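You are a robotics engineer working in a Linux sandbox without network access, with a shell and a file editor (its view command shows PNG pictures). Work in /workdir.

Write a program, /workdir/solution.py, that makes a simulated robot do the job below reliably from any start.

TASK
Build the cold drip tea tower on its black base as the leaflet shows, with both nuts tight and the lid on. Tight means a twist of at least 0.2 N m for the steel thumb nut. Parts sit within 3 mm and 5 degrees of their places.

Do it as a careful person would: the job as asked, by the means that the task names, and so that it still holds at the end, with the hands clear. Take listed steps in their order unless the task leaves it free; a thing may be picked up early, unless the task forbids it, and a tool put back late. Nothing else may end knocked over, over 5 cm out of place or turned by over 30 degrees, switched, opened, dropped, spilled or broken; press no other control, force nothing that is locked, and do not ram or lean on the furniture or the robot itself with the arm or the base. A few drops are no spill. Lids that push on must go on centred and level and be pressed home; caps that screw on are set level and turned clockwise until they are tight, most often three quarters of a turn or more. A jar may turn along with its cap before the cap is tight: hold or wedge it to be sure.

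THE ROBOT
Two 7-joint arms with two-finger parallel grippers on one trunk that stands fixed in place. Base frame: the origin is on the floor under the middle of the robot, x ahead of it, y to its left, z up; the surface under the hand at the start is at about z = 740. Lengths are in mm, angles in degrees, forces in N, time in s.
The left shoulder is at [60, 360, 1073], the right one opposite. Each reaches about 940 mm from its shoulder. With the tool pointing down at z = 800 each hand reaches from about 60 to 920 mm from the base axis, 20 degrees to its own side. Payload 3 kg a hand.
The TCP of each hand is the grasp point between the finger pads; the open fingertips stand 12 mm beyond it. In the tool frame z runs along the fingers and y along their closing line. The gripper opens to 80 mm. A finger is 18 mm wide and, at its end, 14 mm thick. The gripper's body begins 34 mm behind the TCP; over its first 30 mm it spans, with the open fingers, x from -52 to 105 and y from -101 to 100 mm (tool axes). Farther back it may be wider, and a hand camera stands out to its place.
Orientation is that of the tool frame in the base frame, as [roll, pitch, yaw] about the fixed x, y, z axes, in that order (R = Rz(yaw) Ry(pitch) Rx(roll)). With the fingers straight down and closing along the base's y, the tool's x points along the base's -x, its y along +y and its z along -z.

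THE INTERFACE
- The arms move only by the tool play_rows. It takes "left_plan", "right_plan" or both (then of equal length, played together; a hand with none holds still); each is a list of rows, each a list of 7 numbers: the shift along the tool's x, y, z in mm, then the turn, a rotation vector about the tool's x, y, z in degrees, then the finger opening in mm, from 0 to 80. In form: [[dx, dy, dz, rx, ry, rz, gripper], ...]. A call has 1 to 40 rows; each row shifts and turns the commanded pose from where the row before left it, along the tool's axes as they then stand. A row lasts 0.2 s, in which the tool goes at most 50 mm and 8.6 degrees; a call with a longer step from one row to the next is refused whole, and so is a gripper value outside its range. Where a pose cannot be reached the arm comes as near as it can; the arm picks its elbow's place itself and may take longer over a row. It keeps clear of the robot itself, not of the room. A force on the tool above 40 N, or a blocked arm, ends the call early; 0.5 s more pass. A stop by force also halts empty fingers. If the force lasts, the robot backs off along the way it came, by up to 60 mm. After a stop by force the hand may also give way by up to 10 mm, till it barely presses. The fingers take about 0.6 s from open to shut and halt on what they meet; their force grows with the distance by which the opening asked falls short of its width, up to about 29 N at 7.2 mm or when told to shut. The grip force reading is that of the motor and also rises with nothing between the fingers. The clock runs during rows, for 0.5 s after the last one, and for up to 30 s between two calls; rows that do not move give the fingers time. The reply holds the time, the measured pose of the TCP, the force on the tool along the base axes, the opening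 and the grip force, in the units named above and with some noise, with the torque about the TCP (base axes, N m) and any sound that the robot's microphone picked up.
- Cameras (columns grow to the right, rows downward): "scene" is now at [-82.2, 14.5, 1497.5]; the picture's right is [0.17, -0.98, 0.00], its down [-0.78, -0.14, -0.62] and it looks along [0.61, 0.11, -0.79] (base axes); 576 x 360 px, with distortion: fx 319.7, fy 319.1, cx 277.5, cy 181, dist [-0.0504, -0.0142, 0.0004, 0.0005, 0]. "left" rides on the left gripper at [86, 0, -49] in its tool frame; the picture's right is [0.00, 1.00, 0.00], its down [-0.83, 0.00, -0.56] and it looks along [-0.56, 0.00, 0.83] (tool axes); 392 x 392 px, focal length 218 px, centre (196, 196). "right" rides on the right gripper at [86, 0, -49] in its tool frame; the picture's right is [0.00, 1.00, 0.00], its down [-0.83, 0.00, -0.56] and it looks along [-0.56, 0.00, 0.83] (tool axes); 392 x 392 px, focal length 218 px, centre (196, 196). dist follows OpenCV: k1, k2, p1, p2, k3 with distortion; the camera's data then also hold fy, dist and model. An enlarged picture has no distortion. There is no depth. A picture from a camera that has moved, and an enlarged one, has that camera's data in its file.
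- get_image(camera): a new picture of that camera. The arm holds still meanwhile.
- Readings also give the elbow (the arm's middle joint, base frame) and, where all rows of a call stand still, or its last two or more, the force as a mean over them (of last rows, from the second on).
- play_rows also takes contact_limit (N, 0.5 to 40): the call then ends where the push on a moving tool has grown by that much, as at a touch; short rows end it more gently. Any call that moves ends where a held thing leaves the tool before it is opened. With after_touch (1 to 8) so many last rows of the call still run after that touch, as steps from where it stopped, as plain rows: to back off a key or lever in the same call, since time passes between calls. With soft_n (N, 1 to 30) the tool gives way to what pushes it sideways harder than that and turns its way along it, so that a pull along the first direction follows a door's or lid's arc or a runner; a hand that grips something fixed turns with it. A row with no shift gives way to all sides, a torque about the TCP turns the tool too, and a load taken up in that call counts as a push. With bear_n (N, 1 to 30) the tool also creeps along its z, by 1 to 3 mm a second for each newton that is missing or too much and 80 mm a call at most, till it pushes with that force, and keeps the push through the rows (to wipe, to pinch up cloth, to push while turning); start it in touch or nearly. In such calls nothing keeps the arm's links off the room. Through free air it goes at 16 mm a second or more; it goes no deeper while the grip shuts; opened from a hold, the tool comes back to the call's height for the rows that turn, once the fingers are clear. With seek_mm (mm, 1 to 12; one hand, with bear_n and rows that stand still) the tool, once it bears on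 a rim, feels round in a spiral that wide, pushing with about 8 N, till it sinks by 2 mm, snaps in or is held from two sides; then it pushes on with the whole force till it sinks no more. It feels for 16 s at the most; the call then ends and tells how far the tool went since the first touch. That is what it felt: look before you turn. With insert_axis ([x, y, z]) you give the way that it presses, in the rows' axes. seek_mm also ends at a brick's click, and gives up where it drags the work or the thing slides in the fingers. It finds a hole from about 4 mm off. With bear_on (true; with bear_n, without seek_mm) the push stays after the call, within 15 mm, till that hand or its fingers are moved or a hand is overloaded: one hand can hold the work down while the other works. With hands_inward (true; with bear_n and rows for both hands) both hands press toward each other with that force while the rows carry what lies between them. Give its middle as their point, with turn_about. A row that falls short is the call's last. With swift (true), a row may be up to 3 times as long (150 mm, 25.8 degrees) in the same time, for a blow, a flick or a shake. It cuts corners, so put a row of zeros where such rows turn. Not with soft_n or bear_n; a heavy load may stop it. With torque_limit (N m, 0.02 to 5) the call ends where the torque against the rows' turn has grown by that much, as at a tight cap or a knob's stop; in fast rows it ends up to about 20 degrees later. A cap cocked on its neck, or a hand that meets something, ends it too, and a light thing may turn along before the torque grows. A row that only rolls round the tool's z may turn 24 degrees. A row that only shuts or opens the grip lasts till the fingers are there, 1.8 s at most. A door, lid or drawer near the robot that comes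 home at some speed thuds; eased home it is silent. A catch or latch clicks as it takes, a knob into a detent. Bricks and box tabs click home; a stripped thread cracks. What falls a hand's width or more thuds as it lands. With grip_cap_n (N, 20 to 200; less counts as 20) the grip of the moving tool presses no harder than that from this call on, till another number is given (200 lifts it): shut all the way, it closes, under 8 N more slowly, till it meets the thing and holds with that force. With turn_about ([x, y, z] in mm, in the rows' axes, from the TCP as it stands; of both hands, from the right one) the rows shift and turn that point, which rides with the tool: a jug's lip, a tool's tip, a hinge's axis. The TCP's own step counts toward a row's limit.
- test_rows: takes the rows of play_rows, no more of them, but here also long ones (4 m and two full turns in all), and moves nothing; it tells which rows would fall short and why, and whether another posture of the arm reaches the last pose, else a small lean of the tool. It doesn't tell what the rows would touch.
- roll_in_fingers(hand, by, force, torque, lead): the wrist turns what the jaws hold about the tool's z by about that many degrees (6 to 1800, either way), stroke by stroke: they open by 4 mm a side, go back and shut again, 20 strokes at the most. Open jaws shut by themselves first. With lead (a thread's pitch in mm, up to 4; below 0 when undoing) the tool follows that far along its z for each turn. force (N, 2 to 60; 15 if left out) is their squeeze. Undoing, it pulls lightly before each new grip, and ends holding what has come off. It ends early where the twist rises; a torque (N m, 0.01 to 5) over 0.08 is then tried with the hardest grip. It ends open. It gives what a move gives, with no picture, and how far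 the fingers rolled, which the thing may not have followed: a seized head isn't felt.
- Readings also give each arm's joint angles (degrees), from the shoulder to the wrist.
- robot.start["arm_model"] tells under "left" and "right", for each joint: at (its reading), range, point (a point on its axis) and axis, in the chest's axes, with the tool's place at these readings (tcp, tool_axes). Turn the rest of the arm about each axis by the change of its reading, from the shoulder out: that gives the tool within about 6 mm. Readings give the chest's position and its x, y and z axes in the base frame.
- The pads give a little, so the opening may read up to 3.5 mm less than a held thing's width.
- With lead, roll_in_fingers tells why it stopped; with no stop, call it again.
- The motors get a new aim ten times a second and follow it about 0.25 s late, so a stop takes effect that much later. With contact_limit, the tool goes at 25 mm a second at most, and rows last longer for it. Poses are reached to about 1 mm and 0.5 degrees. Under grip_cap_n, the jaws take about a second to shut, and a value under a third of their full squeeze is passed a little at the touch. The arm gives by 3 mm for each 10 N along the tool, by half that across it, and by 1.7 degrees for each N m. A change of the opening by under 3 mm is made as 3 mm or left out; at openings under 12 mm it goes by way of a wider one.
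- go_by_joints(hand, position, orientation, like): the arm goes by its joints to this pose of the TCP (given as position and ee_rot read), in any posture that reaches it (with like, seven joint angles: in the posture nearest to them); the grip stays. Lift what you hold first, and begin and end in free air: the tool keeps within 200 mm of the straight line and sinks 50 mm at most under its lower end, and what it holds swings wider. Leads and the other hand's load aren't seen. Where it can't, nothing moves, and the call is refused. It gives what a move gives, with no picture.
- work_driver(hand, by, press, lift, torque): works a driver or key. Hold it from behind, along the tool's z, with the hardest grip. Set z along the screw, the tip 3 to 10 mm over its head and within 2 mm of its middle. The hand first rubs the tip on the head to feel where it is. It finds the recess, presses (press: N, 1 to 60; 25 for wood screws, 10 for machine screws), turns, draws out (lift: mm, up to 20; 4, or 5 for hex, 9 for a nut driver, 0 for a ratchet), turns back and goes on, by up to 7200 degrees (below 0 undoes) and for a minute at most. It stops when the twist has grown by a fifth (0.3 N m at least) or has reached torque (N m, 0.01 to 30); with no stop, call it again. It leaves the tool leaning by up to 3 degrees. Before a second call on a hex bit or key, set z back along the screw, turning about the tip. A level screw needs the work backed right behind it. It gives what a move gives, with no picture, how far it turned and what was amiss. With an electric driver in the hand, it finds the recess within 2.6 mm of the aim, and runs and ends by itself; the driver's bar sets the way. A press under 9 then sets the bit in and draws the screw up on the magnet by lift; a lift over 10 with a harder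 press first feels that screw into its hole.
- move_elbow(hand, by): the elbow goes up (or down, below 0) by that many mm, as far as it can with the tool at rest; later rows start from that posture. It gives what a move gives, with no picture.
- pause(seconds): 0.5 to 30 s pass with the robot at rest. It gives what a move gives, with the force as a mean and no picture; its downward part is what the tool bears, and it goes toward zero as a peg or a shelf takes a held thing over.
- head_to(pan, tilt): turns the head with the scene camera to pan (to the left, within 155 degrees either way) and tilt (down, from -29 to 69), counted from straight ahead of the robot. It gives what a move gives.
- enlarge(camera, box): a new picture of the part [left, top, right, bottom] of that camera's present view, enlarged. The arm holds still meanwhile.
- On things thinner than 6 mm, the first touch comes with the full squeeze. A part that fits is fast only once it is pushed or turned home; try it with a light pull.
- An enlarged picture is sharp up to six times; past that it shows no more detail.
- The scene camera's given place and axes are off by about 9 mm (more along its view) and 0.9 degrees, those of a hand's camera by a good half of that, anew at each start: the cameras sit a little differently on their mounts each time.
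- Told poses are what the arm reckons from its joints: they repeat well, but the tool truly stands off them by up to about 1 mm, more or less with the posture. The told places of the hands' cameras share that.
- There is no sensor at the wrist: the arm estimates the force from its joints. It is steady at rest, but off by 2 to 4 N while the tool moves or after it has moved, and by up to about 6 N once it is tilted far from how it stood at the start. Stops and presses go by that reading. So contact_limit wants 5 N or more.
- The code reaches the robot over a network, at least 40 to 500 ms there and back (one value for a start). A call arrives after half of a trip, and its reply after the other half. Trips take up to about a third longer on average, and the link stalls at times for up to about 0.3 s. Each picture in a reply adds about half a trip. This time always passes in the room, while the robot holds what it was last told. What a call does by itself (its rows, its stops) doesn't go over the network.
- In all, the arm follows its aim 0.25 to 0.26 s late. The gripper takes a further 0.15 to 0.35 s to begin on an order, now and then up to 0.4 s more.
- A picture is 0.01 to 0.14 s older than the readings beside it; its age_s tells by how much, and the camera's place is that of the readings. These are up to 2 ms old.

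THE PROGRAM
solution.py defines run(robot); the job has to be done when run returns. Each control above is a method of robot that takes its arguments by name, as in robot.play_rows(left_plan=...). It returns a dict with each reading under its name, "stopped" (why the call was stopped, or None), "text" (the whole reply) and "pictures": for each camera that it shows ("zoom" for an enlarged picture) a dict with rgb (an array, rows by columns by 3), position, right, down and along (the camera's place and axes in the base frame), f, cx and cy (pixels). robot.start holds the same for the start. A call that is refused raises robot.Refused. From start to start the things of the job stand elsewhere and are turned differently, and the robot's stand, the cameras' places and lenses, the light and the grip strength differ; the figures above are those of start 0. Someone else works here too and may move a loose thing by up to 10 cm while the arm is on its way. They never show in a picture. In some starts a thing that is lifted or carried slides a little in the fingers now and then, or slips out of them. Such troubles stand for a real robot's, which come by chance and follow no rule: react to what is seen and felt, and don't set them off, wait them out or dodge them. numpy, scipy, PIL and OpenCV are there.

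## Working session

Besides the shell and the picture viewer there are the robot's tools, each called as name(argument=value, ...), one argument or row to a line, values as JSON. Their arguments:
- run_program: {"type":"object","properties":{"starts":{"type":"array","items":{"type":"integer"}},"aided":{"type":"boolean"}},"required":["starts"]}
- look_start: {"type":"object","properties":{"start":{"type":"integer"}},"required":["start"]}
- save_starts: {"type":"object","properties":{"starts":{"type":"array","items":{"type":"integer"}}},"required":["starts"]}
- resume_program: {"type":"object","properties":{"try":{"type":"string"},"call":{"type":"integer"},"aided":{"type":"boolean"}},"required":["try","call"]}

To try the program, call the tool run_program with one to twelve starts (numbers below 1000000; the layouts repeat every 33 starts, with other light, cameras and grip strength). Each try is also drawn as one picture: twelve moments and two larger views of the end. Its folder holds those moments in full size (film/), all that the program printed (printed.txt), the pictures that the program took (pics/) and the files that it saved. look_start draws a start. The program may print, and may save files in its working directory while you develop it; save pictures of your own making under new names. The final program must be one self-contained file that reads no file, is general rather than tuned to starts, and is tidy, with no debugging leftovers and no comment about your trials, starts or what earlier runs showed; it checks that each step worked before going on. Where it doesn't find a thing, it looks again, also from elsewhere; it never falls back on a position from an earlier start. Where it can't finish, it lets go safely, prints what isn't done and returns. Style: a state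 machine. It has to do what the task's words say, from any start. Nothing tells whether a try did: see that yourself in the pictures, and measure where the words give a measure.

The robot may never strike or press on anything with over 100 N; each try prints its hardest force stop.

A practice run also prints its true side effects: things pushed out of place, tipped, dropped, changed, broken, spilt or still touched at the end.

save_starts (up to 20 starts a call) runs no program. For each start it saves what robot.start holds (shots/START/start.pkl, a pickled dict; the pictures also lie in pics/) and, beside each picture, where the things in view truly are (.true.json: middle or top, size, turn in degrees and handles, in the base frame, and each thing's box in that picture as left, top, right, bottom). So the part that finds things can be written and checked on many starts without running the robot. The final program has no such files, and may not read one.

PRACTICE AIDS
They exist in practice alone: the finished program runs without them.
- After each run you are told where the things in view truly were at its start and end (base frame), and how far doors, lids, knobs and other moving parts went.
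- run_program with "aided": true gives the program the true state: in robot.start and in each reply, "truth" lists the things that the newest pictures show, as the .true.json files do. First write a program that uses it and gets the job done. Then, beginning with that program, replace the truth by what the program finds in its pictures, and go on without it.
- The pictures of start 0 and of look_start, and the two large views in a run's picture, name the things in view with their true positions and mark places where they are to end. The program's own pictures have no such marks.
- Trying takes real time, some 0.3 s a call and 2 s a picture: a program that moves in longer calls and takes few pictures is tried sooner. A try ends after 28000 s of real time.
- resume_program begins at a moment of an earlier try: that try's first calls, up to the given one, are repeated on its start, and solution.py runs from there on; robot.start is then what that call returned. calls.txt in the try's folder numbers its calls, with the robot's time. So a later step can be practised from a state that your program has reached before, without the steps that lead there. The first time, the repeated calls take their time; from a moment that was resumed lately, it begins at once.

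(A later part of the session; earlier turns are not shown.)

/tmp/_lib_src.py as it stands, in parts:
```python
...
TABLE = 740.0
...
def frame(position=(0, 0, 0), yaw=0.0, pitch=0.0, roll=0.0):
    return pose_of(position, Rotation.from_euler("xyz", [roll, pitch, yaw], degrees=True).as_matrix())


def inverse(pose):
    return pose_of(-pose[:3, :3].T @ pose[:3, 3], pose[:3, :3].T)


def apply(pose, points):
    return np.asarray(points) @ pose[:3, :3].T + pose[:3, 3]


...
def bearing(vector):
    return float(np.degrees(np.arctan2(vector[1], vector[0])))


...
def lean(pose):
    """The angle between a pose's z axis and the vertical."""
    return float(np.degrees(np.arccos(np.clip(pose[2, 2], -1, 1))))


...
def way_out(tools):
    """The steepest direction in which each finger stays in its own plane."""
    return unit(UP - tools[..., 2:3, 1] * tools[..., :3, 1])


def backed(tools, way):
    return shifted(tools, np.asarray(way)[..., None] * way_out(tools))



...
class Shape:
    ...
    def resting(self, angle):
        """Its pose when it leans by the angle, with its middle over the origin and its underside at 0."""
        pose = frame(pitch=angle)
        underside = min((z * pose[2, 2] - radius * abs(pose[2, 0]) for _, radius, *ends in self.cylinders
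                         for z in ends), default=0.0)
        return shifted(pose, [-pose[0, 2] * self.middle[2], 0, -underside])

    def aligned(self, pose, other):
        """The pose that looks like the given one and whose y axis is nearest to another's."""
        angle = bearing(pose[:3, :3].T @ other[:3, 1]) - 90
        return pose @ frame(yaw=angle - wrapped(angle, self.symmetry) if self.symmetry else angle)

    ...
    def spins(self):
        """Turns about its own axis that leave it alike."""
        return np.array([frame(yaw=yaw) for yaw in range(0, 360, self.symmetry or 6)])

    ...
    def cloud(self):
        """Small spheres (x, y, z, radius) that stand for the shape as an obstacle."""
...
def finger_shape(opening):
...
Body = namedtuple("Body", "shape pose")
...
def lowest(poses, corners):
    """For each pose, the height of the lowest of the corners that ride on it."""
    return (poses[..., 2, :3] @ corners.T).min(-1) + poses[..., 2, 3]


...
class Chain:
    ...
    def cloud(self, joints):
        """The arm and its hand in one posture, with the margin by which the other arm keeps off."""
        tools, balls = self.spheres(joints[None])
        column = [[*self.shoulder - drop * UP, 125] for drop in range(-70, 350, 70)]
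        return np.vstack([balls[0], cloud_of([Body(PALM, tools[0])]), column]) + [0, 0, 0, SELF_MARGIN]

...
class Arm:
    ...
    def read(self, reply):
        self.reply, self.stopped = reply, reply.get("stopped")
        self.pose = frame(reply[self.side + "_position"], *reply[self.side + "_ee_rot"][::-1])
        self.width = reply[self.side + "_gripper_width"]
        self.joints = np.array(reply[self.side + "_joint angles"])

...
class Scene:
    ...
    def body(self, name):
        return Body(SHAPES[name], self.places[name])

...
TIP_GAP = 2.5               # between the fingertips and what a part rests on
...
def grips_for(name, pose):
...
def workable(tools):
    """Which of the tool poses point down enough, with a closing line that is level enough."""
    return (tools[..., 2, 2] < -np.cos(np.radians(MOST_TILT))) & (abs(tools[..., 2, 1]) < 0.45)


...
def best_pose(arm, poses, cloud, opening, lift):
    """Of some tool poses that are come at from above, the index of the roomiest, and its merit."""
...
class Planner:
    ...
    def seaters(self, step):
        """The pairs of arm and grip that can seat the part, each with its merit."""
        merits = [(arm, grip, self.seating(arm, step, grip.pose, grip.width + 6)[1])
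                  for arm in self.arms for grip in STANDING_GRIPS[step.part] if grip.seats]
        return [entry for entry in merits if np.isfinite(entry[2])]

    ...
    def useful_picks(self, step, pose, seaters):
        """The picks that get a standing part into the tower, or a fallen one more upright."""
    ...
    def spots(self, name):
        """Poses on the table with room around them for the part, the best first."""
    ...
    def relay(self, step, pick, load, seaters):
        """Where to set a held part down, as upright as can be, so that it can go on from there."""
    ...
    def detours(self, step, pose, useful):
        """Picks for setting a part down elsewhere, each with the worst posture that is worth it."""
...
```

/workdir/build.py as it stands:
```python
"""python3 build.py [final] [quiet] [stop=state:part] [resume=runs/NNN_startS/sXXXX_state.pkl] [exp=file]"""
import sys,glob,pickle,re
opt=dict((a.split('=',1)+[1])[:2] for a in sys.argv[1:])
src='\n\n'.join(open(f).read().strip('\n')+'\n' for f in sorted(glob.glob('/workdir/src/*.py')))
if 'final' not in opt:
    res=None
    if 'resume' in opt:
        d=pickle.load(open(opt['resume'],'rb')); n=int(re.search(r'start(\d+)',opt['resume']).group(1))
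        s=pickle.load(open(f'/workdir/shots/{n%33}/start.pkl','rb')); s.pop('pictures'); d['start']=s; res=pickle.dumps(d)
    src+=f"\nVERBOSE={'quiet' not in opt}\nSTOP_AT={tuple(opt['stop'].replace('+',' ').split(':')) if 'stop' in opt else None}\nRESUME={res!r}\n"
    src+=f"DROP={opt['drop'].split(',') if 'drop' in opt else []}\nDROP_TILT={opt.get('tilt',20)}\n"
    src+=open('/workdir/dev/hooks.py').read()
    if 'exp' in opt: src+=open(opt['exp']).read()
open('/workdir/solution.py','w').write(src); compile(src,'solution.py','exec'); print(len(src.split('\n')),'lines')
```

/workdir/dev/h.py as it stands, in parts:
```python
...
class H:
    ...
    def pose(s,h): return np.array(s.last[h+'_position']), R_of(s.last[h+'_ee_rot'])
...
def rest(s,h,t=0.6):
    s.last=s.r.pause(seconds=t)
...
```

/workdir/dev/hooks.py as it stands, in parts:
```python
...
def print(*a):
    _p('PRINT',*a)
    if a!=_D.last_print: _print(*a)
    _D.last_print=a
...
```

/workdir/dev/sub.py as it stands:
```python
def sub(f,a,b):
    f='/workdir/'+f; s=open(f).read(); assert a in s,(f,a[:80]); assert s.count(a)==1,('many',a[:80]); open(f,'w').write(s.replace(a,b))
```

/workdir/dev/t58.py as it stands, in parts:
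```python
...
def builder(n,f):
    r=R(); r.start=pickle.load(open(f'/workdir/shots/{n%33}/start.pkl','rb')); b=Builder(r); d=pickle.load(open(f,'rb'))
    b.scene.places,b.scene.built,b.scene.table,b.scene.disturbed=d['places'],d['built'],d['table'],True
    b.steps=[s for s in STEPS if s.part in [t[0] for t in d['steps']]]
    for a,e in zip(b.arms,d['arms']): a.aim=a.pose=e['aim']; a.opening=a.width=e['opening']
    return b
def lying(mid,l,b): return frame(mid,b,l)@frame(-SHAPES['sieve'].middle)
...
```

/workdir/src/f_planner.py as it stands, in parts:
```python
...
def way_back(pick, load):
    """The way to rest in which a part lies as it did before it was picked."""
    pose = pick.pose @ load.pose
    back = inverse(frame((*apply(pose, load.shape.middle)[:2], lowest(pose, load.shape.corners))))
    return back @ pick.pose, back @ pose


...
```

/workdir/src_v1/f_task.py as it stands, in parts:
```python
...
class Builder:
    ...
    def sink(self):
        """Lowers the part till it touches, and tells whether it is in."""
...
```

View /workdir/v/a.png

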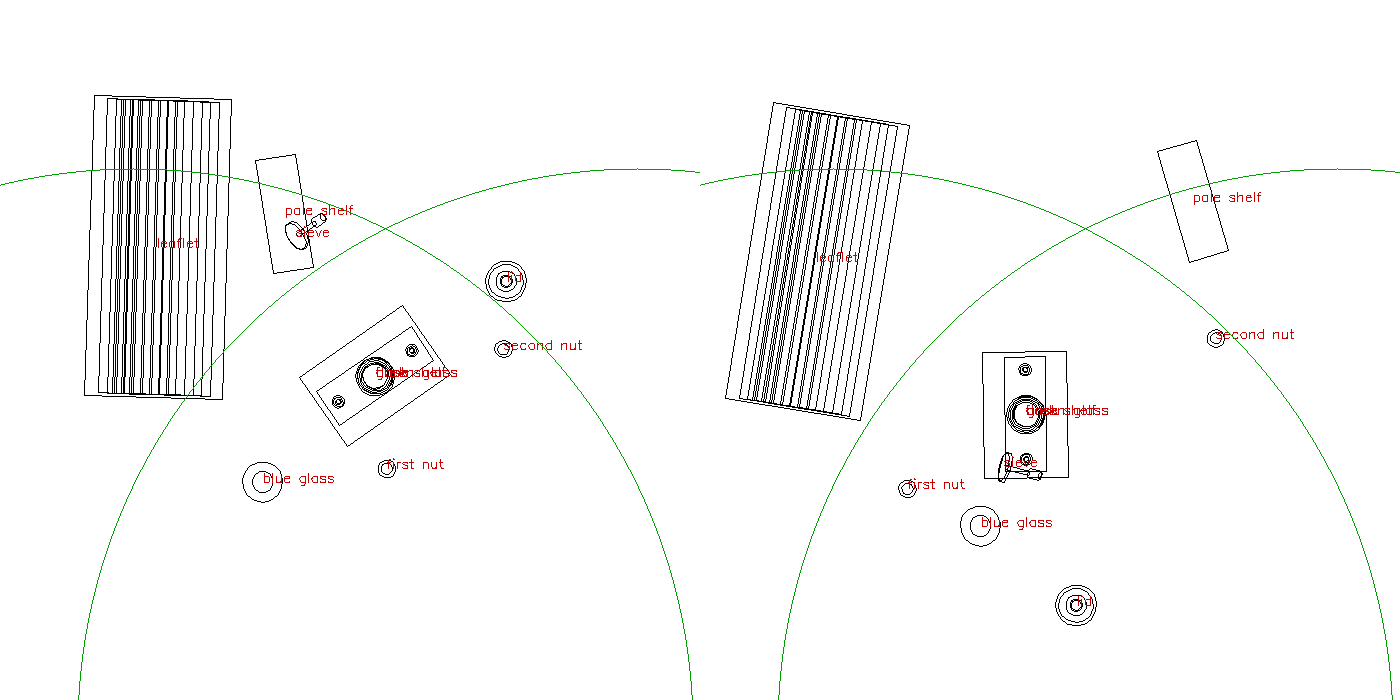

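```bash
cd /workdir && cat > dev/t60.py <<'E'
__name__='x'
exec(open('/workdir/dev/t58.py').read())
f=sorted(glob.glob('/workdir/runs/035_start111/s*choose*'))[-1]; b=builder(111,f)
b.scene.places['sieve']=lying((776,108,760),121,-55)
pl,step=b.planner,b.step; shape,pose=b.scene.body('sieve'); seaters=pl.seaters(step)
print(len(pl.spots('sieve')))
for pick,worst in pl.detours(step,pose,[]):
    load=Body(shape,inverse(pick.pose)@shape.aligned(pose,pick.pose)); rest=pl.relay(step,pick,load,seaters)
    print(pick.grip.width,rest and (rest.useful,lean(rest.pose),rest.pose[:3,3]))
for l in (106,112,121,130):
    p=frame((400,-200,TABLE),40)@shape.resting(l); print(l,len(pl.useful_picks(step,p,seaters)))
a=b.arms[0]; cloud=pl.cloud(a,'sieve')
for g in grips_for('sieve',pose)[:12]:
    tools=pose@shape.spins@g.pose; deep=np.maximum(0,lowest(pose,shape.corners)+TIP_GAP-lowest(tools,finger_shape(40).corners)); w=workable(tools)
    tools=backed(tools,deep/way_out(tools)[:,2].clip(0.1))[w]
    print(deep[w].round(0),best_pose(a,tools,cloud,40,100))
E
export OMP_NUM_THREADS=1; python3 dev/t60.py
```

```text
55
53.58588069228101 (False, 121.0, array([ 409.23, -135.29,  774.45]))
58.46731640568583 (False, 121.00000000000003, array([ 409.05, -180.55,  774.63]))
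61.34744424672562 (False, 120.99999999999999, array([ 408.61, -167.78,  774.62]))
61.347444246725615 (False, 121.0, array([ 407.37, -150.43,  774.62]))
58.467316405685835 (False, 121.0, array([ 513.34, -218.04,  774.57]))
58.46731640568583 (False, 121.0, array([ 452.85, -115.41,  774.57]))
106 6
112 4
121 0
130 0
[19. 17. 14. 11.  8.  5.  8. 11. 14. 17. 19.] (0, -inf)
[ 5.  8. 11. 14. 17. 19. 19. 17. 14. 11.  8.] (2, np.float64(23.159239489887934))
[21. 19. 16. 13. 10.  7. 10. 13. 16. 19. 21.] (7, np.float64(6.370000341904465))
[ 7. 10. 13. 16. 19. 21. 21. 19. 16. 13. 10.] (2, np.float64(18.559818247260996))
[20. 18. 16. 13. 10.  7. 10. 13. 16. 18. 20.] (0, -inf)
[ 7. 10. 13. 16. 18. 20. 20. 18. 16. 13. 10.] (1, np.float64(26.20495644287183))
[22. 19. 17. 14. 11.  8. 11. 14. 17. 19. 22.] (0, -inf)
[ 8. 11. 14. 17. 19. 22. 22. 19. 17. 14. 11.] (0, -inf)
[21. 19. 17. 14. 11.  8. 11. 14. 17. 19. 21.] (9, np.float64(37.726930176802284))
[ 8. 11. 14. 17. 19. 21. 21. 19. 17. 14. 11.] (4, np.float64(39.17852428224122))
[22. 19. 17. 14. 11.  8. 11. 14. 17. 19. 22.] (0, -inf)
[ 8. 11. 14. 17. 19. 22. 22. 19. 17. 14. 11.] (0, -inf)
```

```bash
cd /workdir && python3 - <<'E'
exec(open('/workdir/dev/sub.py').read())
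sub('src/f_planner.py','''    """The way to rest in which a part lies as it did before it was picked."""
    pose = pick.pose @ load.pose
    back = inverse(frame((*apply(pose, load.shape.middle)[:2], lowest(pose, load.shape.corners))))
    return back @ pick.pose, back @ pose
''','''    """The way to rest in which a part is let go as it lay before; if it was propped up, it will sink."""
    shape, pose = load.shape, pick.pose @ load.pose
    back = inverse(frame((*apply(pose, shape.middle)[:2], lowest(pose, shape.corners))))
    rest = min(shape.leans, key=lambda angle: abs(angle - lean(pose)))
    return back @ pick.pose, frame(yaw=bearing(pose[:3, 2])) @ shape.resting(rest)
''')
E
export OMP_NUM_THREADS=1; awk 'length>110{print FILENAME": "FNR}' src/*.py; python3 dev/t58.py; sed -n 60,120p dev/dry.py; (python3 dev/dry.py all "range(0,33,2)" > /tmp/dry_a.txt 2>&1 &) ; (python3 dev/dry.py all "range(1,33,2)" > /tmp/dry_b.txt 2>&1 &)
```

```text
route 5
left 53.58588069228101 True tilt 40 [777.33 110.75 771.39] [15.97] 9s
True
neither hand can get at the part
                return r
            setattr(Builder,name,g)
        w(st.value)
RouteGap=[]
_route=Arm.route
def make(i):
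    s,T=shot(i); r=Fake(s); b=r.b=Builder(r); b.T=T; r.picks=[]
    b.scene.table=cv2.convexHull(np.float32([[200,-400],[1100,-400],[1100,440],[200,440]]))
    return r,b,T
def go(r,b,tag):
    t=time.time(); o=io.StringIO()
    with contextlib.redirect_stdout(o): b.run()
    print(tag,f'{time.time()-t:.0f}s c{r.calls} sw{r.swings}',' '.join(p for p in r.picks if '*' in p or 'pale' in p or sys.argv[1]!='all'),sorted(set(r.notes)) or '',o.getvalue().replace('The tower is built.','').replace('\n',' | ')[:260],flush=True)
if sys.argv[1]=='all':
    for i in (range(33) if len(sys.argv)<3 else eval(sys.argv[2])):
        r,b,T=make(i); go(r,b,i)
elif sys.argv[1]=='fallen':
    for seed in eval(sys.argv[2]):
        rng=np.random.default_rng(seed); i=seed%33; r,b,T=make(i)
        k=rng.choice([0,2,3,5,7,8]) if len(sys.argv)<4 else [s.part for s in STEPS].index(sys.argv[3]); st=STEPS[k]; sh=SHAPES[st.part]
        b.scene.places=dict(T)
        for s in STEPS[:k]: b.scene.places[s.part]=b.scene.seat(s); b.scene.built.append(s.part)
        b.steps=[st]
        while True:
            ang=rng.choice(sh.leans[1:]); p=frame(T[st.part][:3,3]+[*rng.normal(size=2)*30,0],rng.uniform(0,360))@sh.resting(ang)
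            if min(o.shape.distance(apply(inverse(o.pose),apply(p,sh.corners))).min() for o in b.scene.bodies(st.part))>3: break
        b.scene.places[st.part]=p
        def park(b=b):
            for a in b.arms: b.robot.go_by_joints(a.side,a.home[:3,3],[180,0,180],a.chain.solve(a.home[None])[0][0]); a.read(dict(b.robot.r)); a.aim=a.pose
            return State.CHOOSE
        b.park=park
        go(r,b,f'{seed} r{min(length((p[:3,3]-a.chain.shoulder)[:2]) for a in b.arms):.0f}')
```

```bash
cd /workdir && sleep 540; cat /tmp/dry_a.txt /tmp/dry_b.txt | cut -c1-200 | sort -n
```

```text
0 19s c356 sw171 dark:l*58/18/L0 pale:r*58/18/L0 pale:r58/0/L0 blue:r*58/22/L0   | 
1 29s c396 sw186 dark:l*58/33/L0 green:l*52/45/L0 pale:l*58/33/L0 pale:r58/0/L0 first :l*25/15/L0 second:r*25/22/L0   | 
2 25s c366 sw180 flask:l*56/15/L0 green:l*52/38/L0 pale:r58/0/L0 second:l*25/30/L0   | 
3 22s c364 sw182 flask:r*56/30/L0 green:l*52/22/L0 pale:r58/0/L0 second:l*25/22/L0   | 
4 15s c371 sw204 dark:l*58/18/L0 green:l*52/30/L0 pale:l58/0/L0   | 
5 16s c347 sw175 flask:r*56/47/L0 pale:l*58/0/L0 pale:l58/0/L0   | 
6 21s c394 sw212 flask:r*56/45/L0 dark:l*58/18/L0 green:l*52/30/L0 pale:l58/0/L0   | 
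7 21s c364 sw193 flask:l*56/15/L0 pale:l58/0/L0 blue:l*58/47/L0   | 
8 23s c357 sw175 sieve:r*14/45/L0 pale:l*58/18/L0 pale:l58/0/L0 first :l*25/30/L0   | 
9 14s c335 sw176 flask:l*56/22/L0 pale:r58/0/L0   | 
10 18s c337 sw166 flask:l*56/15/L0 pale:l58/0/L0 second:l*25/22/L0   | 
11 17s c367 sw196 green:l*52/22/L0 pale:l58/0/L0 second:l*25/22/L0   | 
12 26s c367 sw182 dark:l*58/18/L0 green:r*52/15/L0 pale:l58/0/L0 lid:r*18/15/L0   | 
13 25s c391 sw208 flask:l*56/22/L0 dark:r*66/12/L0 green:r*52/38/L0 pale:r58/0/L0   | 
14 30s c401 sw200 dark:l*66/12/L0 green:l*52/30/L0 pale:l58/0/L0 first :r*25/22/L0 lid:r*18/38/L0   | 
15 23s c359 sw175 dark:r*58/18/L0 green:r*52/15/L0 pale:r58/0/L0 first :r*25/38/L0   | 
16 6s c285 sw141 pale:r58/0/L0   | 
17 13s c338 sw181 flask:r*56/22/L0 pale:r58/0/L0   | 
18 11s c325 sw166 pale:r*58/33/L0 pale:r58/0/L0   | 
19 7s c314 sw167 pale:r58/0/L0   | 
20 15s c336 sw167 dark:l*58/0/L0 green:r*52/38/L0 pale:l16/0/L0   | 
21 19s c367 sw200 flask:l*56/30/L0 green:l*52/15/L0 pale:l58/0/L0   | 
22 19s c357 sw168 dark:l*58/18/L0 green:l*52/38/L0 pale:r16/0/L0 first :l*25/22/L0   | 
23 16s c322 sw153 dark:l*58/33/L0 green:l*52/38/L0 pale:r58/0/L0   | 
24 23s c326 sw157 dark:r*65/0/L0 pale:r58/0/L0 lid:l*18/30/L0   | 
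25 23s c366 sw184 flask:l*56/22/L0 green:l*52/45/L0 pale:r*70/22/L0 pale:r58/0/L0   | 
26 23s c398 sw217 flask:r*56/30/L0 green:l*52/22/L0 pale:l16/0/L0 second:l*25/22/L0   | 
27 20s c377 sw197 flask:r*56/15/L0 dark:l*58/18/L0 pale:l*58/18/L0 pale:l58/0/L0   | 
28 40s c373 sw174 flask:r*56/15/L0 green:l*52/22/L0 pale:l58/0/L0 second:l*25/22/L0 lid:r*18/22/L0   | 
29 21s c353 sw184 green:l*52/22/L0 pale:l16/0/L0 blue:r*58/15/L0   | 
30 12s c338 sw180 green:r*52/45/L0 pale:r58/0/L0   | 
31 18s c365 sw193 green:l*52/38/L0 pale:l58/0/L0 second:l*25/38/L0   | 
32 15s c343 sw181 flask:l*56/22/L0 pale:l16/0/L0   | 
```

```bash
cd /workdir && python3 build.py drop=rand3 tilt=10
```

```text
2476 lines
```

run_program(
  starts=[118,119,120,121,122,123,124,125,126,127],
  aided=true,
)

```text
start 118: the program ran to its end; ended at 1570 s after 760 calls; force stops 0; side effects: tt upper was dropped, not set down; tt leaf was dropped, not set down; tt water was dropped, not set down; picture: runs/036_start118/film.png
truly, at the start (base frame, mm): tea tower base middle [484.0, -45.0, 852.0], turned 0.0 degrees; amber tea flask middle [506.0, 82.0, 773.0], turned 166.0 degrees; green leaf glass middle [782.0, 40.0, 778.0], turned -14.0 degrees; blue water glass middle [469.0, -203.0, 786.0], turned 151.0 degrees; dark lower shelf middle [632.0, -190.0, 747.0], turned -83.0 degrees; pale upper shelf middle [816.0, -178.0, 747.0], turned 112.0 degrees; leaf sieve middle [316.0, 172.0, 769.0], turned -42.0 degrees; wooden tower lid middle [315.0, 8.0, 756.0], turned -4.0 degrees; steel thumb nut middle [540.0, -224.0, 748.0], turned -87.0 degrees; steel thumb nut middle [327.0, -88.0, 748.0], turned 85.0 degrees; tea tower leaflet middle [679.0, 297.0, 873.0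], turned 1.0 degrees
truly, at the end (base frame, mm): tea tower base middle [484.0, -44.0, 852.0], turned 0.0 degrees; amber tea flask middle [484.0, -44.0, 797.0], turned -119.0 degrees; green leaf glass middle [482.0, -43.0, 874.0], turned -44.0 degrees; blue water glass middle [483.0, -45.0, 974.0], turned 117.0 degrees; dark lower shelf middle [483.0, -44.0, 851.0], turned -180.0 degrees; pale upper shelf middle [483.0, -44.0, 943.0], turned -180.0 degrees; leaf sieve middle [483.0, -44.0, 892.0], turned 7.0 degrees; wooden tower lid middle [483.0, -45.0, 1028.0], turned -38.0 degrees; steel thumb nut middle [420.0, -45.0, 958.0], turned -18.0 degrees; steel thumb nut middle [548.0, -44.0, 958.0], turned -44.0 degrees
INJECTED DROP green tilt -1
carry, green glass: the part has left the fingers
lift, pale shelf: the part has left the fingers
INJECTED DROP pale tilt -10
carry, pale shelf: the part has left the fingers
INJECTED DROP blue tilt -5
carry, blue glass: the part has left the fingers
grasp, blue glass: the right arm was stopped (out of reach)
The tower is built.
calls 760 pics 209 t 1570 cpu 184

start 119: the program ran to its end; ended at 1634 s after 759 calls; force stops 0; side effects: none; picture: runs/036_start119/film.png
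truly, at the start (base frame, mm): tea tower base middle [407.0, -220.0, 852.0], turned 110.0 degrees; amber tea flask middle [750.0, 20.0, 773.0], turned -113.0 degrees; green leaf glass middle [920.0, -168.0, 778.0], turned -5.0 degrees; blue water glass middle [540.0, 18.0, 786.0], turned 66.0 degrees; dark lower shelf middle [631.0, -36.0, 747.0], turned -95.0 degrees; pale upper shelf middle [779.0, 144.0, 747.0], turned -5.0 degrees; leaf sieve middle [452.0, 82.0, 769.0], turned -86.0 degrees; wooden tower lid middle [635.0, -190.0, 756.0], turned -122.0 degrees; steel thumb nut middle [394.0, 104.0, 748.0], turned 123.0 degrees; steel thumb nut middle [568.0, 141.0, 748.0], turned -168.0 degrees; tea tower leaflet middle [630.0, 301.0, 873.0], turned 0.0 degrees
truly, at the end (base frame, mm): tea tower base middle [406.0, -219.0, 852.0], turned 110.0 degrees; amber tea flask middle [407.0, -220.0, 797.0], turned 48.0 degrees; green leaf glass middle [406.0, -219.0, 874.0], turned 166.0 degrees; blue water glass middle [407.0, -218.0, 974.0], turned -161.0 degrees; dark lower shelf middle [406.0, -219.0, 851.0], turned -70.0 degrees; pale upper shelf middle [406.0, -219.0, 943.0], turned 110.0 degrees; leaf sieve middle [406.0, -218.0, 892.0], turned 54.0 degrees; wooden tower lid middle [408.0, -218.0, 1028.0], turned -43.0 degrees; steel thumb nut middle [429.0, -279.0, 958.0], turned 93.0 degrees; steel thumb nut middle [384.0, -159.0, 958.0], turned 152.0 degrees
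INJECTED DROP sieve tilt -3
carry, sieve: the part has left the fingers
lift, first nut: the part has left the fingers
INJECTED DROP second tilt -4
carry, second nut: the part has left the fingers
lift, second nut: the part has left the fingers
INJECTED DROP lid tilt -4
carry, lid: the part has left the fingers
The tower is built.
calls 759 pics 213 t 1634 cpu 252

start 120: the program ran to its end; ended at 1573 s after 735 calls; force stops 0; side effects: none; picture: runs/036_start120/film.png
truly, at the start (base frame, mm): tea tower base middle [395.0, -22.0, 852.0], turned -92.0 degrees; amber tea flask middle [897.0, 182.0, 773.0], turned -78.0 degrees; green leaf glass middle [829.0, 90.0, 778.0], turned 103.0 degrees; blue water glass middle [344.0, 163.0, 786.0], turned -63.0 degrees; dark lower shelf middle [779.0, -141.0, 747.0], turned 174.0 degrees; pale upper shelf middle [741.0, 110.0, 747.0], turned 84.0 degrees; leaf sieve middle [537.0, 79.0, 769.0], turned 63.0 degrees; wooden tower lid middle [536.0, 205.0, 756.0], turned -24.0 degrees; steel thumb nut middle [337.0, 257.0, 748.0], turned 85.0 degrees; steel thumb nut middle [612.0, 156.0, 748.0], turned 24.0 degrees; tea tower leaflet middle [730.0, 382.0, 873.0], turned 3.0 degrees
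truly, at the end (base frame, mm): tea tower base middle [395.0, -22.0, 852.0], turned -92.0 degrees; amber tea flask middle [967.0, 174.0, 773.0], turned -78.0 degrees; green leaf glass middle [829.0, 90.0, 778.0], turned 103.0 degrees; blue water glass middle [344.0, 163.0, 786.0], turned -63.0 degrees; dark lower shelf middle [779.0, -141.0, 747.0], turned 174.0 degrees; pale upper shelf middle [741.0, 110.0, 747.0], turned 84.0 degrees; leaf sieve middle [537.0, 79.0, 769.0], turned 63.0 degrees; wooden tower lid middle [536.0, 205.0, 756.0], turned -24.0 degrees; steel thumb nut middle [337.0, 257.0, 748.0], turned 85.0 degrees; steel thumb nut middle [612.0, 156.0, 748.0], turned 24.0 degrees
choose, flask: neither hand can get at the part
look_around, flask: the part is not where it was
survey, flask: the flask is not seen
choose, flask: neither hand can get at the part
look_around, flask: the part is not where it was
survey, flask: the flask is not seen
choose, flask: neither hand can get at the part
Not done; these are not in the tower: flask, dark shelf, green glass, sieve, pale shelf, first nut, second nut, blue glass, lid.
calls 735 pics 275 t 1573 cpu 1012

start 121: the program ran to its end; ended at 1508 s after 728 calls; force stops 0; side effects: none; picture: runs/036_start121/film.png
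truly, at the start (base frame, mm): tea tower base middle [496.0, 72.0, 852.0], turned -1.0 degrees; amber tea flask middle [803.0, 218.0, 773.0], turned -138.0 degrees; green leaf glass middle [889.0, 48.0, 778.0], turned -13.0 degrees; blue water glass middle [319.0, 203.0, 786.0], turned -175.0 degrees; dark lower shelf middle [686.0, 139.0, 747.0], turned -103.0 degrees; pale upper shelf middle [802.0, -17.0, 747.0], turned 98.0 degrees; leaf sieve middle [547.0, -66.0, 769.0], turned -136.0 degrees; wooden tower lid middle [563.0, 212.0, 756.0], turned 100.0 degrees; steel thumb nut middle [673.0, 11.0, 748.0], turned 167.0 degrees; steel thumb nut middle [299.0, 69.0, 748.0], turned -97.0 degrees; tea tower leaflet middle [707.0, 395.0, 873.0], turned -1.0 degrees
truly, at the end (base frame, mm): tea tower base middle [496.0, 72.0, 852.0], turned -1.0 degrees; amber tea flask middle [1011.0, 141.0, 767.0], turned -27.0 degrees; green leaf glass middle [889.0, 48.0, 778.0], turned -13.0 degrees; blue water glass middle [319.0, 203.0, 786.0], turned -175.0 degrees; dark lower shelf middle [686.0, 139.0, 747.0], turned -103.0 degrees; pale upper shelf middle [802.0, -17.0, 747.0], turned 98.0 degrees; leaf sieve middle [547.0, -66.0, 769.0], turned -136.0 degrees; wooden tower lid middle [563.0, 212.0, 756.0], turned 100.0 degrees; steel thumb nut middle [673.0, 11.0, 748.0], turned 167.0 degrees; steel thumb nut middle [299.0, 69.0, 748.0], turned -97.0 degrees
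INJECTED DROP flask tilt -1
carry, flask: the part has left the fingers
choose, flask: neither hand can get at the part
survey, flask: the flask is not seen
choose, flask: neither hand can get at the part
survey, flask: the flask is not seen
choose, flask: neither hand can get at the part
survey, flask: the flask is not seen
choose, flask: neither hand can get at the part
survey, flask: the flask is not seen
choose, flask: neither hand can get at the part
Not done; these are not in the tower: flask, dark shelf, green glass, sieve, pale shelf, first nut, second nut, blue glass, lid.
calls 728 pics 271 t 1508 cpu 1004

start 122: the program ran to its end; ended at 3247 s after 1329 calls; force stops 0; side effects: tt nut0 on the floor; picture: runs/036_start122/film.png
truly, at the start (base frame, mm): tea tower base middle [492.0, 43.0, 852.0], turned 21.0 degrees; amber tea flask middle [752.0, 118.0, 773.0], turned 148.0 degrees; green leaf glass middle [876.0, 49.0, 778.0], turned -13.0 degrees; blue water glass middle [323.0, 174.0, 786.0], turned -51.0 degrees; dark lower shelf middle [656.0, 75.0, 747.0], turned 85.0 degrees; pale upper shelf middle [741.0, -127.0, 747.0], turned -167.0 degrees; leaf sieve middle [539.0, -147.0, 769.0], turned -115.0 degrees; wooden tower lid middle [444.0, -159.0, 756.0], turned -90.0 degrees; steel thumb nut middle [425.0, 181.0, 748.0], turned 46.0 degrees; steel thumb nut middle [261.0, 39.0, 748.0], turned -54.0 degrees; tea tower leaflet middle [600.0, 385.0, 873.0], turned 9.0 degrees
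truly, at the end (base frame, mm): tea tower base middle [492.0, 44.0, 852.0], turned 21.0 degrees; amber tea flask middle [492.0, 44.0, 797.0], turned -174.0 degrees; green leaf glass middle [491.0, 44.0, 874.0], turned 8.0 degrees; blue water glass middle [323.0, 174.0, 786.0], turned -51.0 degrees; dark lower shelf middle [492.0, 44.0, 851.0], turned 21.0 degrees; pale upper shelf middle [492.0, 44.0, 943.0], turned -159.0 degrees; leaf sieve middle [491.0, 45.0, 892.0], turned 45.0 degrees; wooden tower lid middle [444.0, -159.0, 756.0], turned -90.0 degrees; steel thumb nut middle [3208.0, -1018.0, 8.0], turned 141.0 degrees; steel thumb nut middle [432.0, 20.0, 958.0], turned -94.0 degrees
INJECTED DROP flask tilt -7
carry, flask: the part has left the fingers
INJECTED DROP second tilt 2
carry, second nut: the part has left the fingers
choose, second nut: neither hand can get at the part
survey, second nut: the second nut is not seen
choose, second nut: neither hand can get at the part
survey, second nut: the second nut is not seen
Not done; these are not in the tower: second nut, blue glass, lid.
calls 1329 pics 452 t 3247 cpu 4365

start 123: the program ran to its end; ended at 1900 s after 970 calls; force stops 0; side effects: none; picture: runs/036_start123/film.png
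truly, at the start (base frame, mm): tea tower base middle [548.0, -133.0, 852.0], turned 15.0 degrees; amber tea flask middle [651.0, 13.0, 773.0], turned 34.0 degrees; green leaf glass middle [789.0, -153.0, 778.0], turned 104.0 degrees; blue water glass middle [275.0, -63.0, 786.0], turned -110.0 degrees; dark lower shelf middle [837.0, -61.0, 747.0], turned 2.0 degrees; pale upper shelf middle [642.0, -304.0, 747.0], turned 11.0 degrees; leaf sieve middle [401.0, 54.0, 769.0], turned -140.0 degrees; wooden tower lid middle [291.0, -264.0, 756.0], turned 65.0 degrees; steel thumb nut middle [311.0, -171.0, 748.0], turned -49.0 degrees; steel thumb nut middle [391.0, -95.0, 748.0], turned 109.0 degrees; tea tower leaflet middle [689.0, 188.0, 873.0], turned 3.0 degrees
truly, at the end (base frame, mm): tea tower base middle [548.0, -133.0, 852.0], turned 15.0 degrees; amber tea flask middle [548.0, -133.0, 797.0], turned 133.0 degrees; green leaf glass middle [548.0, -134.0, 874.0], turned -25.0 degrees; blue water glass middle [275.0, -63.0, 786.0], turned -110.0 degrees; dark lower shelf middle [549.0, -134.0, 851.0], turned 15.0 degrees; pale upper shelf middle [548.0, -132.0, 943.0], turned 15.0 degrees; leaf sieve middle [549.0, -133.0, 892.0], turned -169.0 degrees; wooden tower lid middle [291.0, -264.0, 756.0], turned 65.0 degrees; steel thumb nut middle [391.0, -95.0, 748.0], turned 109.0 degrees
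INJECTED DROP pale tilt 5
carry, pale shelf: the part has left the fingers
INJECTED DROP first tilt -7
carry, first nut: the part has left the fingers
look_around, first nut: the part is not where it was
grasp, first nut: the hand met something on its way to the part
look_around, first nut: the part is not where it was
choose, first nut: neither hand can get at the part
grasp, first nut: the hand met something on its way to the part
look_around, first nut: the part is not where it was
grasp, first nut: the fingers did not shut on the part
choose, first nut: neither hand can get at the part
Not done; these are not in the tower: first nut, second nut, blue glass, lid.
calls 970 pics 320 t 1900 cpu 1868

start 124: the program ran to its end; ended at 1941 s after 1090 calls; force stops 0; side effects: none; picture: runs/036_start124/film.png
truly, at the start (base frame, mm): tea tower base middle [612.0, 127.0, 852.0], turned 4.0 degrees; amber tea flask middle [772.0, 167.0, 773.0], turned 37.0 degrees; green leaf glass middle [898.0, 244.0, 778.0], turned 0.0 degrees; blue water glass middle [401.0, 217.0, 786.0], turned -64.0 degrees; dark lower shelf middle [527.0, -87.0, 747.0], turned 6.0 degrees; pale upper shelf middle [857.0, -18.0, 747.0], turned 97.0 degrees; leaf sieve middle [367.0, 20.0, 769.0], turned 175.0 degrees; wooden tower lid middle [739.0, -35.0, 756.0], turned 157.0 degrees; steel thumb nut middle [593.0, 265.0, 748.0], turned 40.0 degrees; steel thumb nut middle [512.0, 239.0, 748.0], turned 146.0 degrees; tea tower leaflet middle [744.0, 443.0, 873.0], turned -8.0 degrees
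truly, at the end (base frame, mm): tea tower base middle [612.0, 127.0, 852.0], turned 4.0 degrees; amber tea flask middle [612.0, 127.0, 797.0], turned 6.0 degrees; green leaf glass middle [612.0, 127.0, 874.0], turned 33.0 degrees; blue water glass middle [401.0, 217.0, 786.0], turned -64.0 degrees; dark lower shelf middle [612.0, 127.0, 851.0], turned 4.0 degrees; pale upper shelf middle [861.0, -15.0, 747.0], turned 101.0 degrees; leaf sieve middle [612.0, 126.0, 892.0], turned 87.0 degrees; wooden tower lid middle [739.0, -35.0, 756.0], turned 157.0 degrees; steel thumb nut middle [593.0, 265.0, 748.0], turned 40.0 degrees; steel thumb nut middle [512.0, 239.0, 748.0], turned 146.0 degrees
INJECTED DROP dark tilt -8
carry, dark shelf: the part has left the fingers
INJECTED DROP sieve tilt -8
carry, sieve: the part has left the fingers
INJECTED DROP pale tilt 7
set_down, pale shelf: the part has left the fingers
choose, pale shelf: neither hand can get at the part
survey, pale shelf: the pale shelf is not seen
choose, pale shelf: neither hand can get at the part
survey, pale shelf: the pale shelf is not seen
choose, pale shelf: neither hand can get at the part
survey, pale shelf: the pale shelf is not seen
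choose, pale shelf: neither hand can get at the part
survey, pale shelf: the pale shelf is not seen
choose, pale shelf: neither hand can get at the part
Not done; these are not in the tower: pale shelf, first nut, second nut, blue glass, lid.
calls 1089 pics 362 t 1941 cpu 644

start 125: the program ran to its end; ended at 2084 s after 990 calls; force stops 0; side effects: none; picture: runs/036_start125/film.png
truly, at the start (base frame, mm): tea tower base middle [462.0, 85.0, 852.0], turned 0.0 degrees; amber tea flask middle [845.0, 8.0, 773.0], turned 58.0 degrees; green leaf glass middle [856.0, 183.0, 778.0], turned -140.0 degrees; blue water glass middle [432.0, 283.0, 786.0], turned -54.0 degrees; dark lower shelf middle [645.0, -121.0, 747.0], turned 83.0 degrees; pale upper shelf middle [690.0, 128.0, 747.0], turned 59.0 degrees; leaf sieve middle [522.0, -58.0, 769.0], turned -97.0 degrees; wooden tower lid middle [348.0, -138.0, 756.0], turned 138.0 degrees; steel thumb nut middle [462.0, -111.0, 748.0], turned -14.0 degrees; steel thumb nut middle [522.0, 195.0, 748.0], turned 110.0 degrees; tea tower leaflet middle [758.0, 353.0, 873.0], turned -5.0 degrees
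truly, at the end (base frame, mm): tea tower base middle [462.0, 86.0, 852.0], turned 0.0 degrees; amber tea flask middle [462.0, 85.0, 797.0], turned 41.0 degrees; green leaf glass middle [463.0, 85.0, 874.0], turned 145.0 degrees; blue water glass middle [463.0, 85.0, 974.0], turned -54.0 degrees; dark lower shelf middle [462.0, 86.0, 851.0], turned 179.0 degrees; pale upper shelf middle [462.0, 85.0, 943.0], turned 0.0 degrees; wooden tower lid middle [463.0, 85.0, 1028.0], turned -9.0 degrees; steel thumb nut middle [398.0, 86.0, 958.0], turned 151.0 degrees; steel thumb nut middle [526.0, 85.0, 958.0], turned -22.0 degrees
INJECTED DROP dark tilt 6
carry, dark shelf: the part has left the fingers
lift, green glass: the part has left the fingers
INJECTED DROP green tilt 1
set_down, green glass: the part has left the fingers
lift, green glass: the part has left the fingers
grasp, green glass: the hand met something on its way to the part
lift, first nut: the part has left the fingers
INJECTED DROP second tilt -5
set_down, second nut: the part has left the fingers
The tower is built.
calls 990 pics 274 t 2084 cpu 381

start 126: the program ran to its end; ended at 1023 s after 566 calls; force stops 0; side effects: none; picture: runs/036_start126/film.png
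truly, at the start (base frame, mm): tea tower base middle [525.0, 63.0, 852.0], turned -8.0 degrees; amber tea flask middle [831.0, -116.0, 773.0], turned -82.0 degrees; green leaf glass middle [678.0, -227.0, 778.0], turned 115.0 degrees; blue water glass middle [342.0, 68.0, 786.0], turned -90.0 degrees; dark lower shelf middle [696.0, 84.0, 747.0], turned 75.0 degrees; pale upper shelf middle [837.0, 54.0, 747.0], turned -54.0 degrees; leaf sieve middle [473.0, -199.0, 769.0], turned -6.0 degrees; wooden tower lid middle [476.0, -80.0, 756.0], turned -21.0 degrees; steel thumb nut middle [633.0, -154.0, 748.0], turned -20.0 degrees; steel thumb nut middle [551.0, -138.0, 748.0], turned 64.0 degrees; tea tower leaflet middle [644.0, 330.0, 873.0], turned 0.0 degrees
truly, at the end (base frame, mm): tea tower base middle [526.0, 63.0, 852.0], turned -8.0 degrees; amber tea flask middle [526.0, 63.0, 797.0], turned 127.0 degrees; green leaf glass middle [526.0, 63.0, 874.0], turned -115.0 degrees; blue water glass middle [342.0, 68.0, 786.0], turned -90.0 degrees; dark lower shelf middle [526.0, 63.0, 851.0], turned 172.0 degrees; pale upper shelf middle [526.0, 63.0, 943.0], turned 172.0 degrees; leaf sieve middle [525.0, 63.0, 892.0], turned -152.0 degrees; wooden tower lid middle [476.0, -80.0, 756.0], turned -21.0 degrees; steel thumb nut middle [635.0, -154.0, 748.0], turned -21.0 degrees; steel thumb nut middle [589.0, 55.0, 964.0], turned -8.0 degrees
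INJECTED DROP flask tilt -0
set_down, flask: the part has left the fingers
INJECTED DROP first tilt -3
carry, first nut: the part has left the fingers
approach, first nut: the left arm has no free way
survey, first nut: the left arm has no free way
finish, first nut: the left arm has no free way
Not done; these are not in the tower: first nut, second nut, blue glass, lid.
calls 566 pics 146 t 1023 cpu 183

start 127: the program ran to its end; ended at 267 s after 153 calls; force stops 0; side effects: none; picture: runs/036_start127/film.png
truly, at the start (base frame, mm): tea tower base middle [470.0, 125.0, 852.0], turned 97.0 degrees; amber tea flask middle [830.0, -125.0, 773.0], turned -127.0 degrees; green leaf glass middle [852.0, 96.0, 778.0], turned 10.0 degrees; blue water glass middle [301.0, 139.0, 786.0], turned 78.0 degrees; dark lower shelf middle [662.0, 36.0, 747.0], turned 49.0 degrees; pale upper shelf middle [783.0, 215.0, 747.0], turned -177.0 degrees; leaf sieve middle [278.0, -32.0, 769.0], turned -120.0 degrees; wooden tower lid middle [352.0, 297.0, 756.0], turned 174.0 degrees; steel thumb nut middle [504.0, -155.0, 748.0], turned -44.0 degrees; steel thumb nut middle [596.0, 173.0, 748.0], turned 79.0 degrees; tea tower leaflet middle [641.0, 382.0, 873.0], turned 6.0 degrees
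truly, at the end (base frame, mm): tea tower base middle [470.0, 125.0, 852.0], turned 97.0 degrees; amber tea flask middle [925.0, -98.0, 768.0], turned -74.0 degrees; green leaf glass middle [852.0, 96.0, 778.0], turned 10.0 degrees; blue water glass middle [301.0, 139.0, 786.0], turned 78.0 degrees; dark lower shelf middle [662.0, 36.0, 747.0], turned 49.0 degrees; pale upper shelf middle [783.0, 215.0, 747.0], turned -177.0 degrees; leaf sieve middle [278.0, -32.0, 769.0], turned -120.0 degrees; wooden tower lid middle [352.0, 297.0, 756.0], turned 174.0 degrees; steel thumb nut middle [504.0, -155.0, 748.0], turned -44.0 degrees; steel thumb nut middle [596.0, 173.0, 748.0], turned 79.0 degrees; press screw middle [980.0, 75.0, 781.0], turned 0.0 degrees; screw stand middle [980.0, 75.0, 756.0], turned 0.0 degrees; pressing board middle [1170.0, 5.0, 760.0], turned 0.0 degrees; tofu maker base middle [1170.0, 135.0, 828.0], turned 0.0 degrees
INJECTED DROP flask tilt -8
set_down, flask: the part has left the fingers
Traceback (most recent call last):
  File "solution.py", line 2472, in run
    else: b.run()
          ~~~~~^^
  File "solution.py", line 1888, in run
    state = getattr(self, state.value)()
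  File "solution.py", line 2443, in g
    return f(b)
  File "solution.py", line 2053, in approach
    if not self.sight_part(scene.disturbed):
           ~~~~~~~~~~~~~~~^^^^^^^^^^^^^^^^^
  File "solution.py", line 2065, in sight_part
    return scene.inspect(name, views)
           ~~~~~~~~~~~~~^^^^^^^^^^^^^
  File "solution.py", line 1497, in inspect
    fits = [measure(views, body, others), *measure_fallen(views, shape, point, others, 18.0)]
                                           ~~~~~~~~~~~~~~^^^^^^^^^^^^^^^^^^^^^^^^^^^^^^^^^^^
  File "solution.py", line 807, in measure_fallen
    return [fit for fit in fits if shown(views, Body(shape, fit.pose), others)
                                   ~~~~~^^^^^^^^^^^^^^^^^^^^^^^^^^^^^^^^^^^^^^
  File "solution.py", line 787, in shown
    return any(view.share(body, others) > share for view in views)
  File "solution.py", line 787, in <genexpr>
    return any(view.share(body, others) > share for view in views)
               ~~~~~~~~~~^^^^^^^^^^^^^^
  File "solution.py", line 634, in share
    return len(self.outline(body, others)[0]) / len(outline_of(body, self.eye, [])[0])
           ~~~~~~~~~~~~~~~~~~~~~~~~~~~~~~~~~~~^~~~~~~~~~~~~~~~~~~~~~~~~~~~~~~~~~~~~~~~
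ZeroDivisionError: division by zero
calls 153 pics 49 t 266 cpu 63
```

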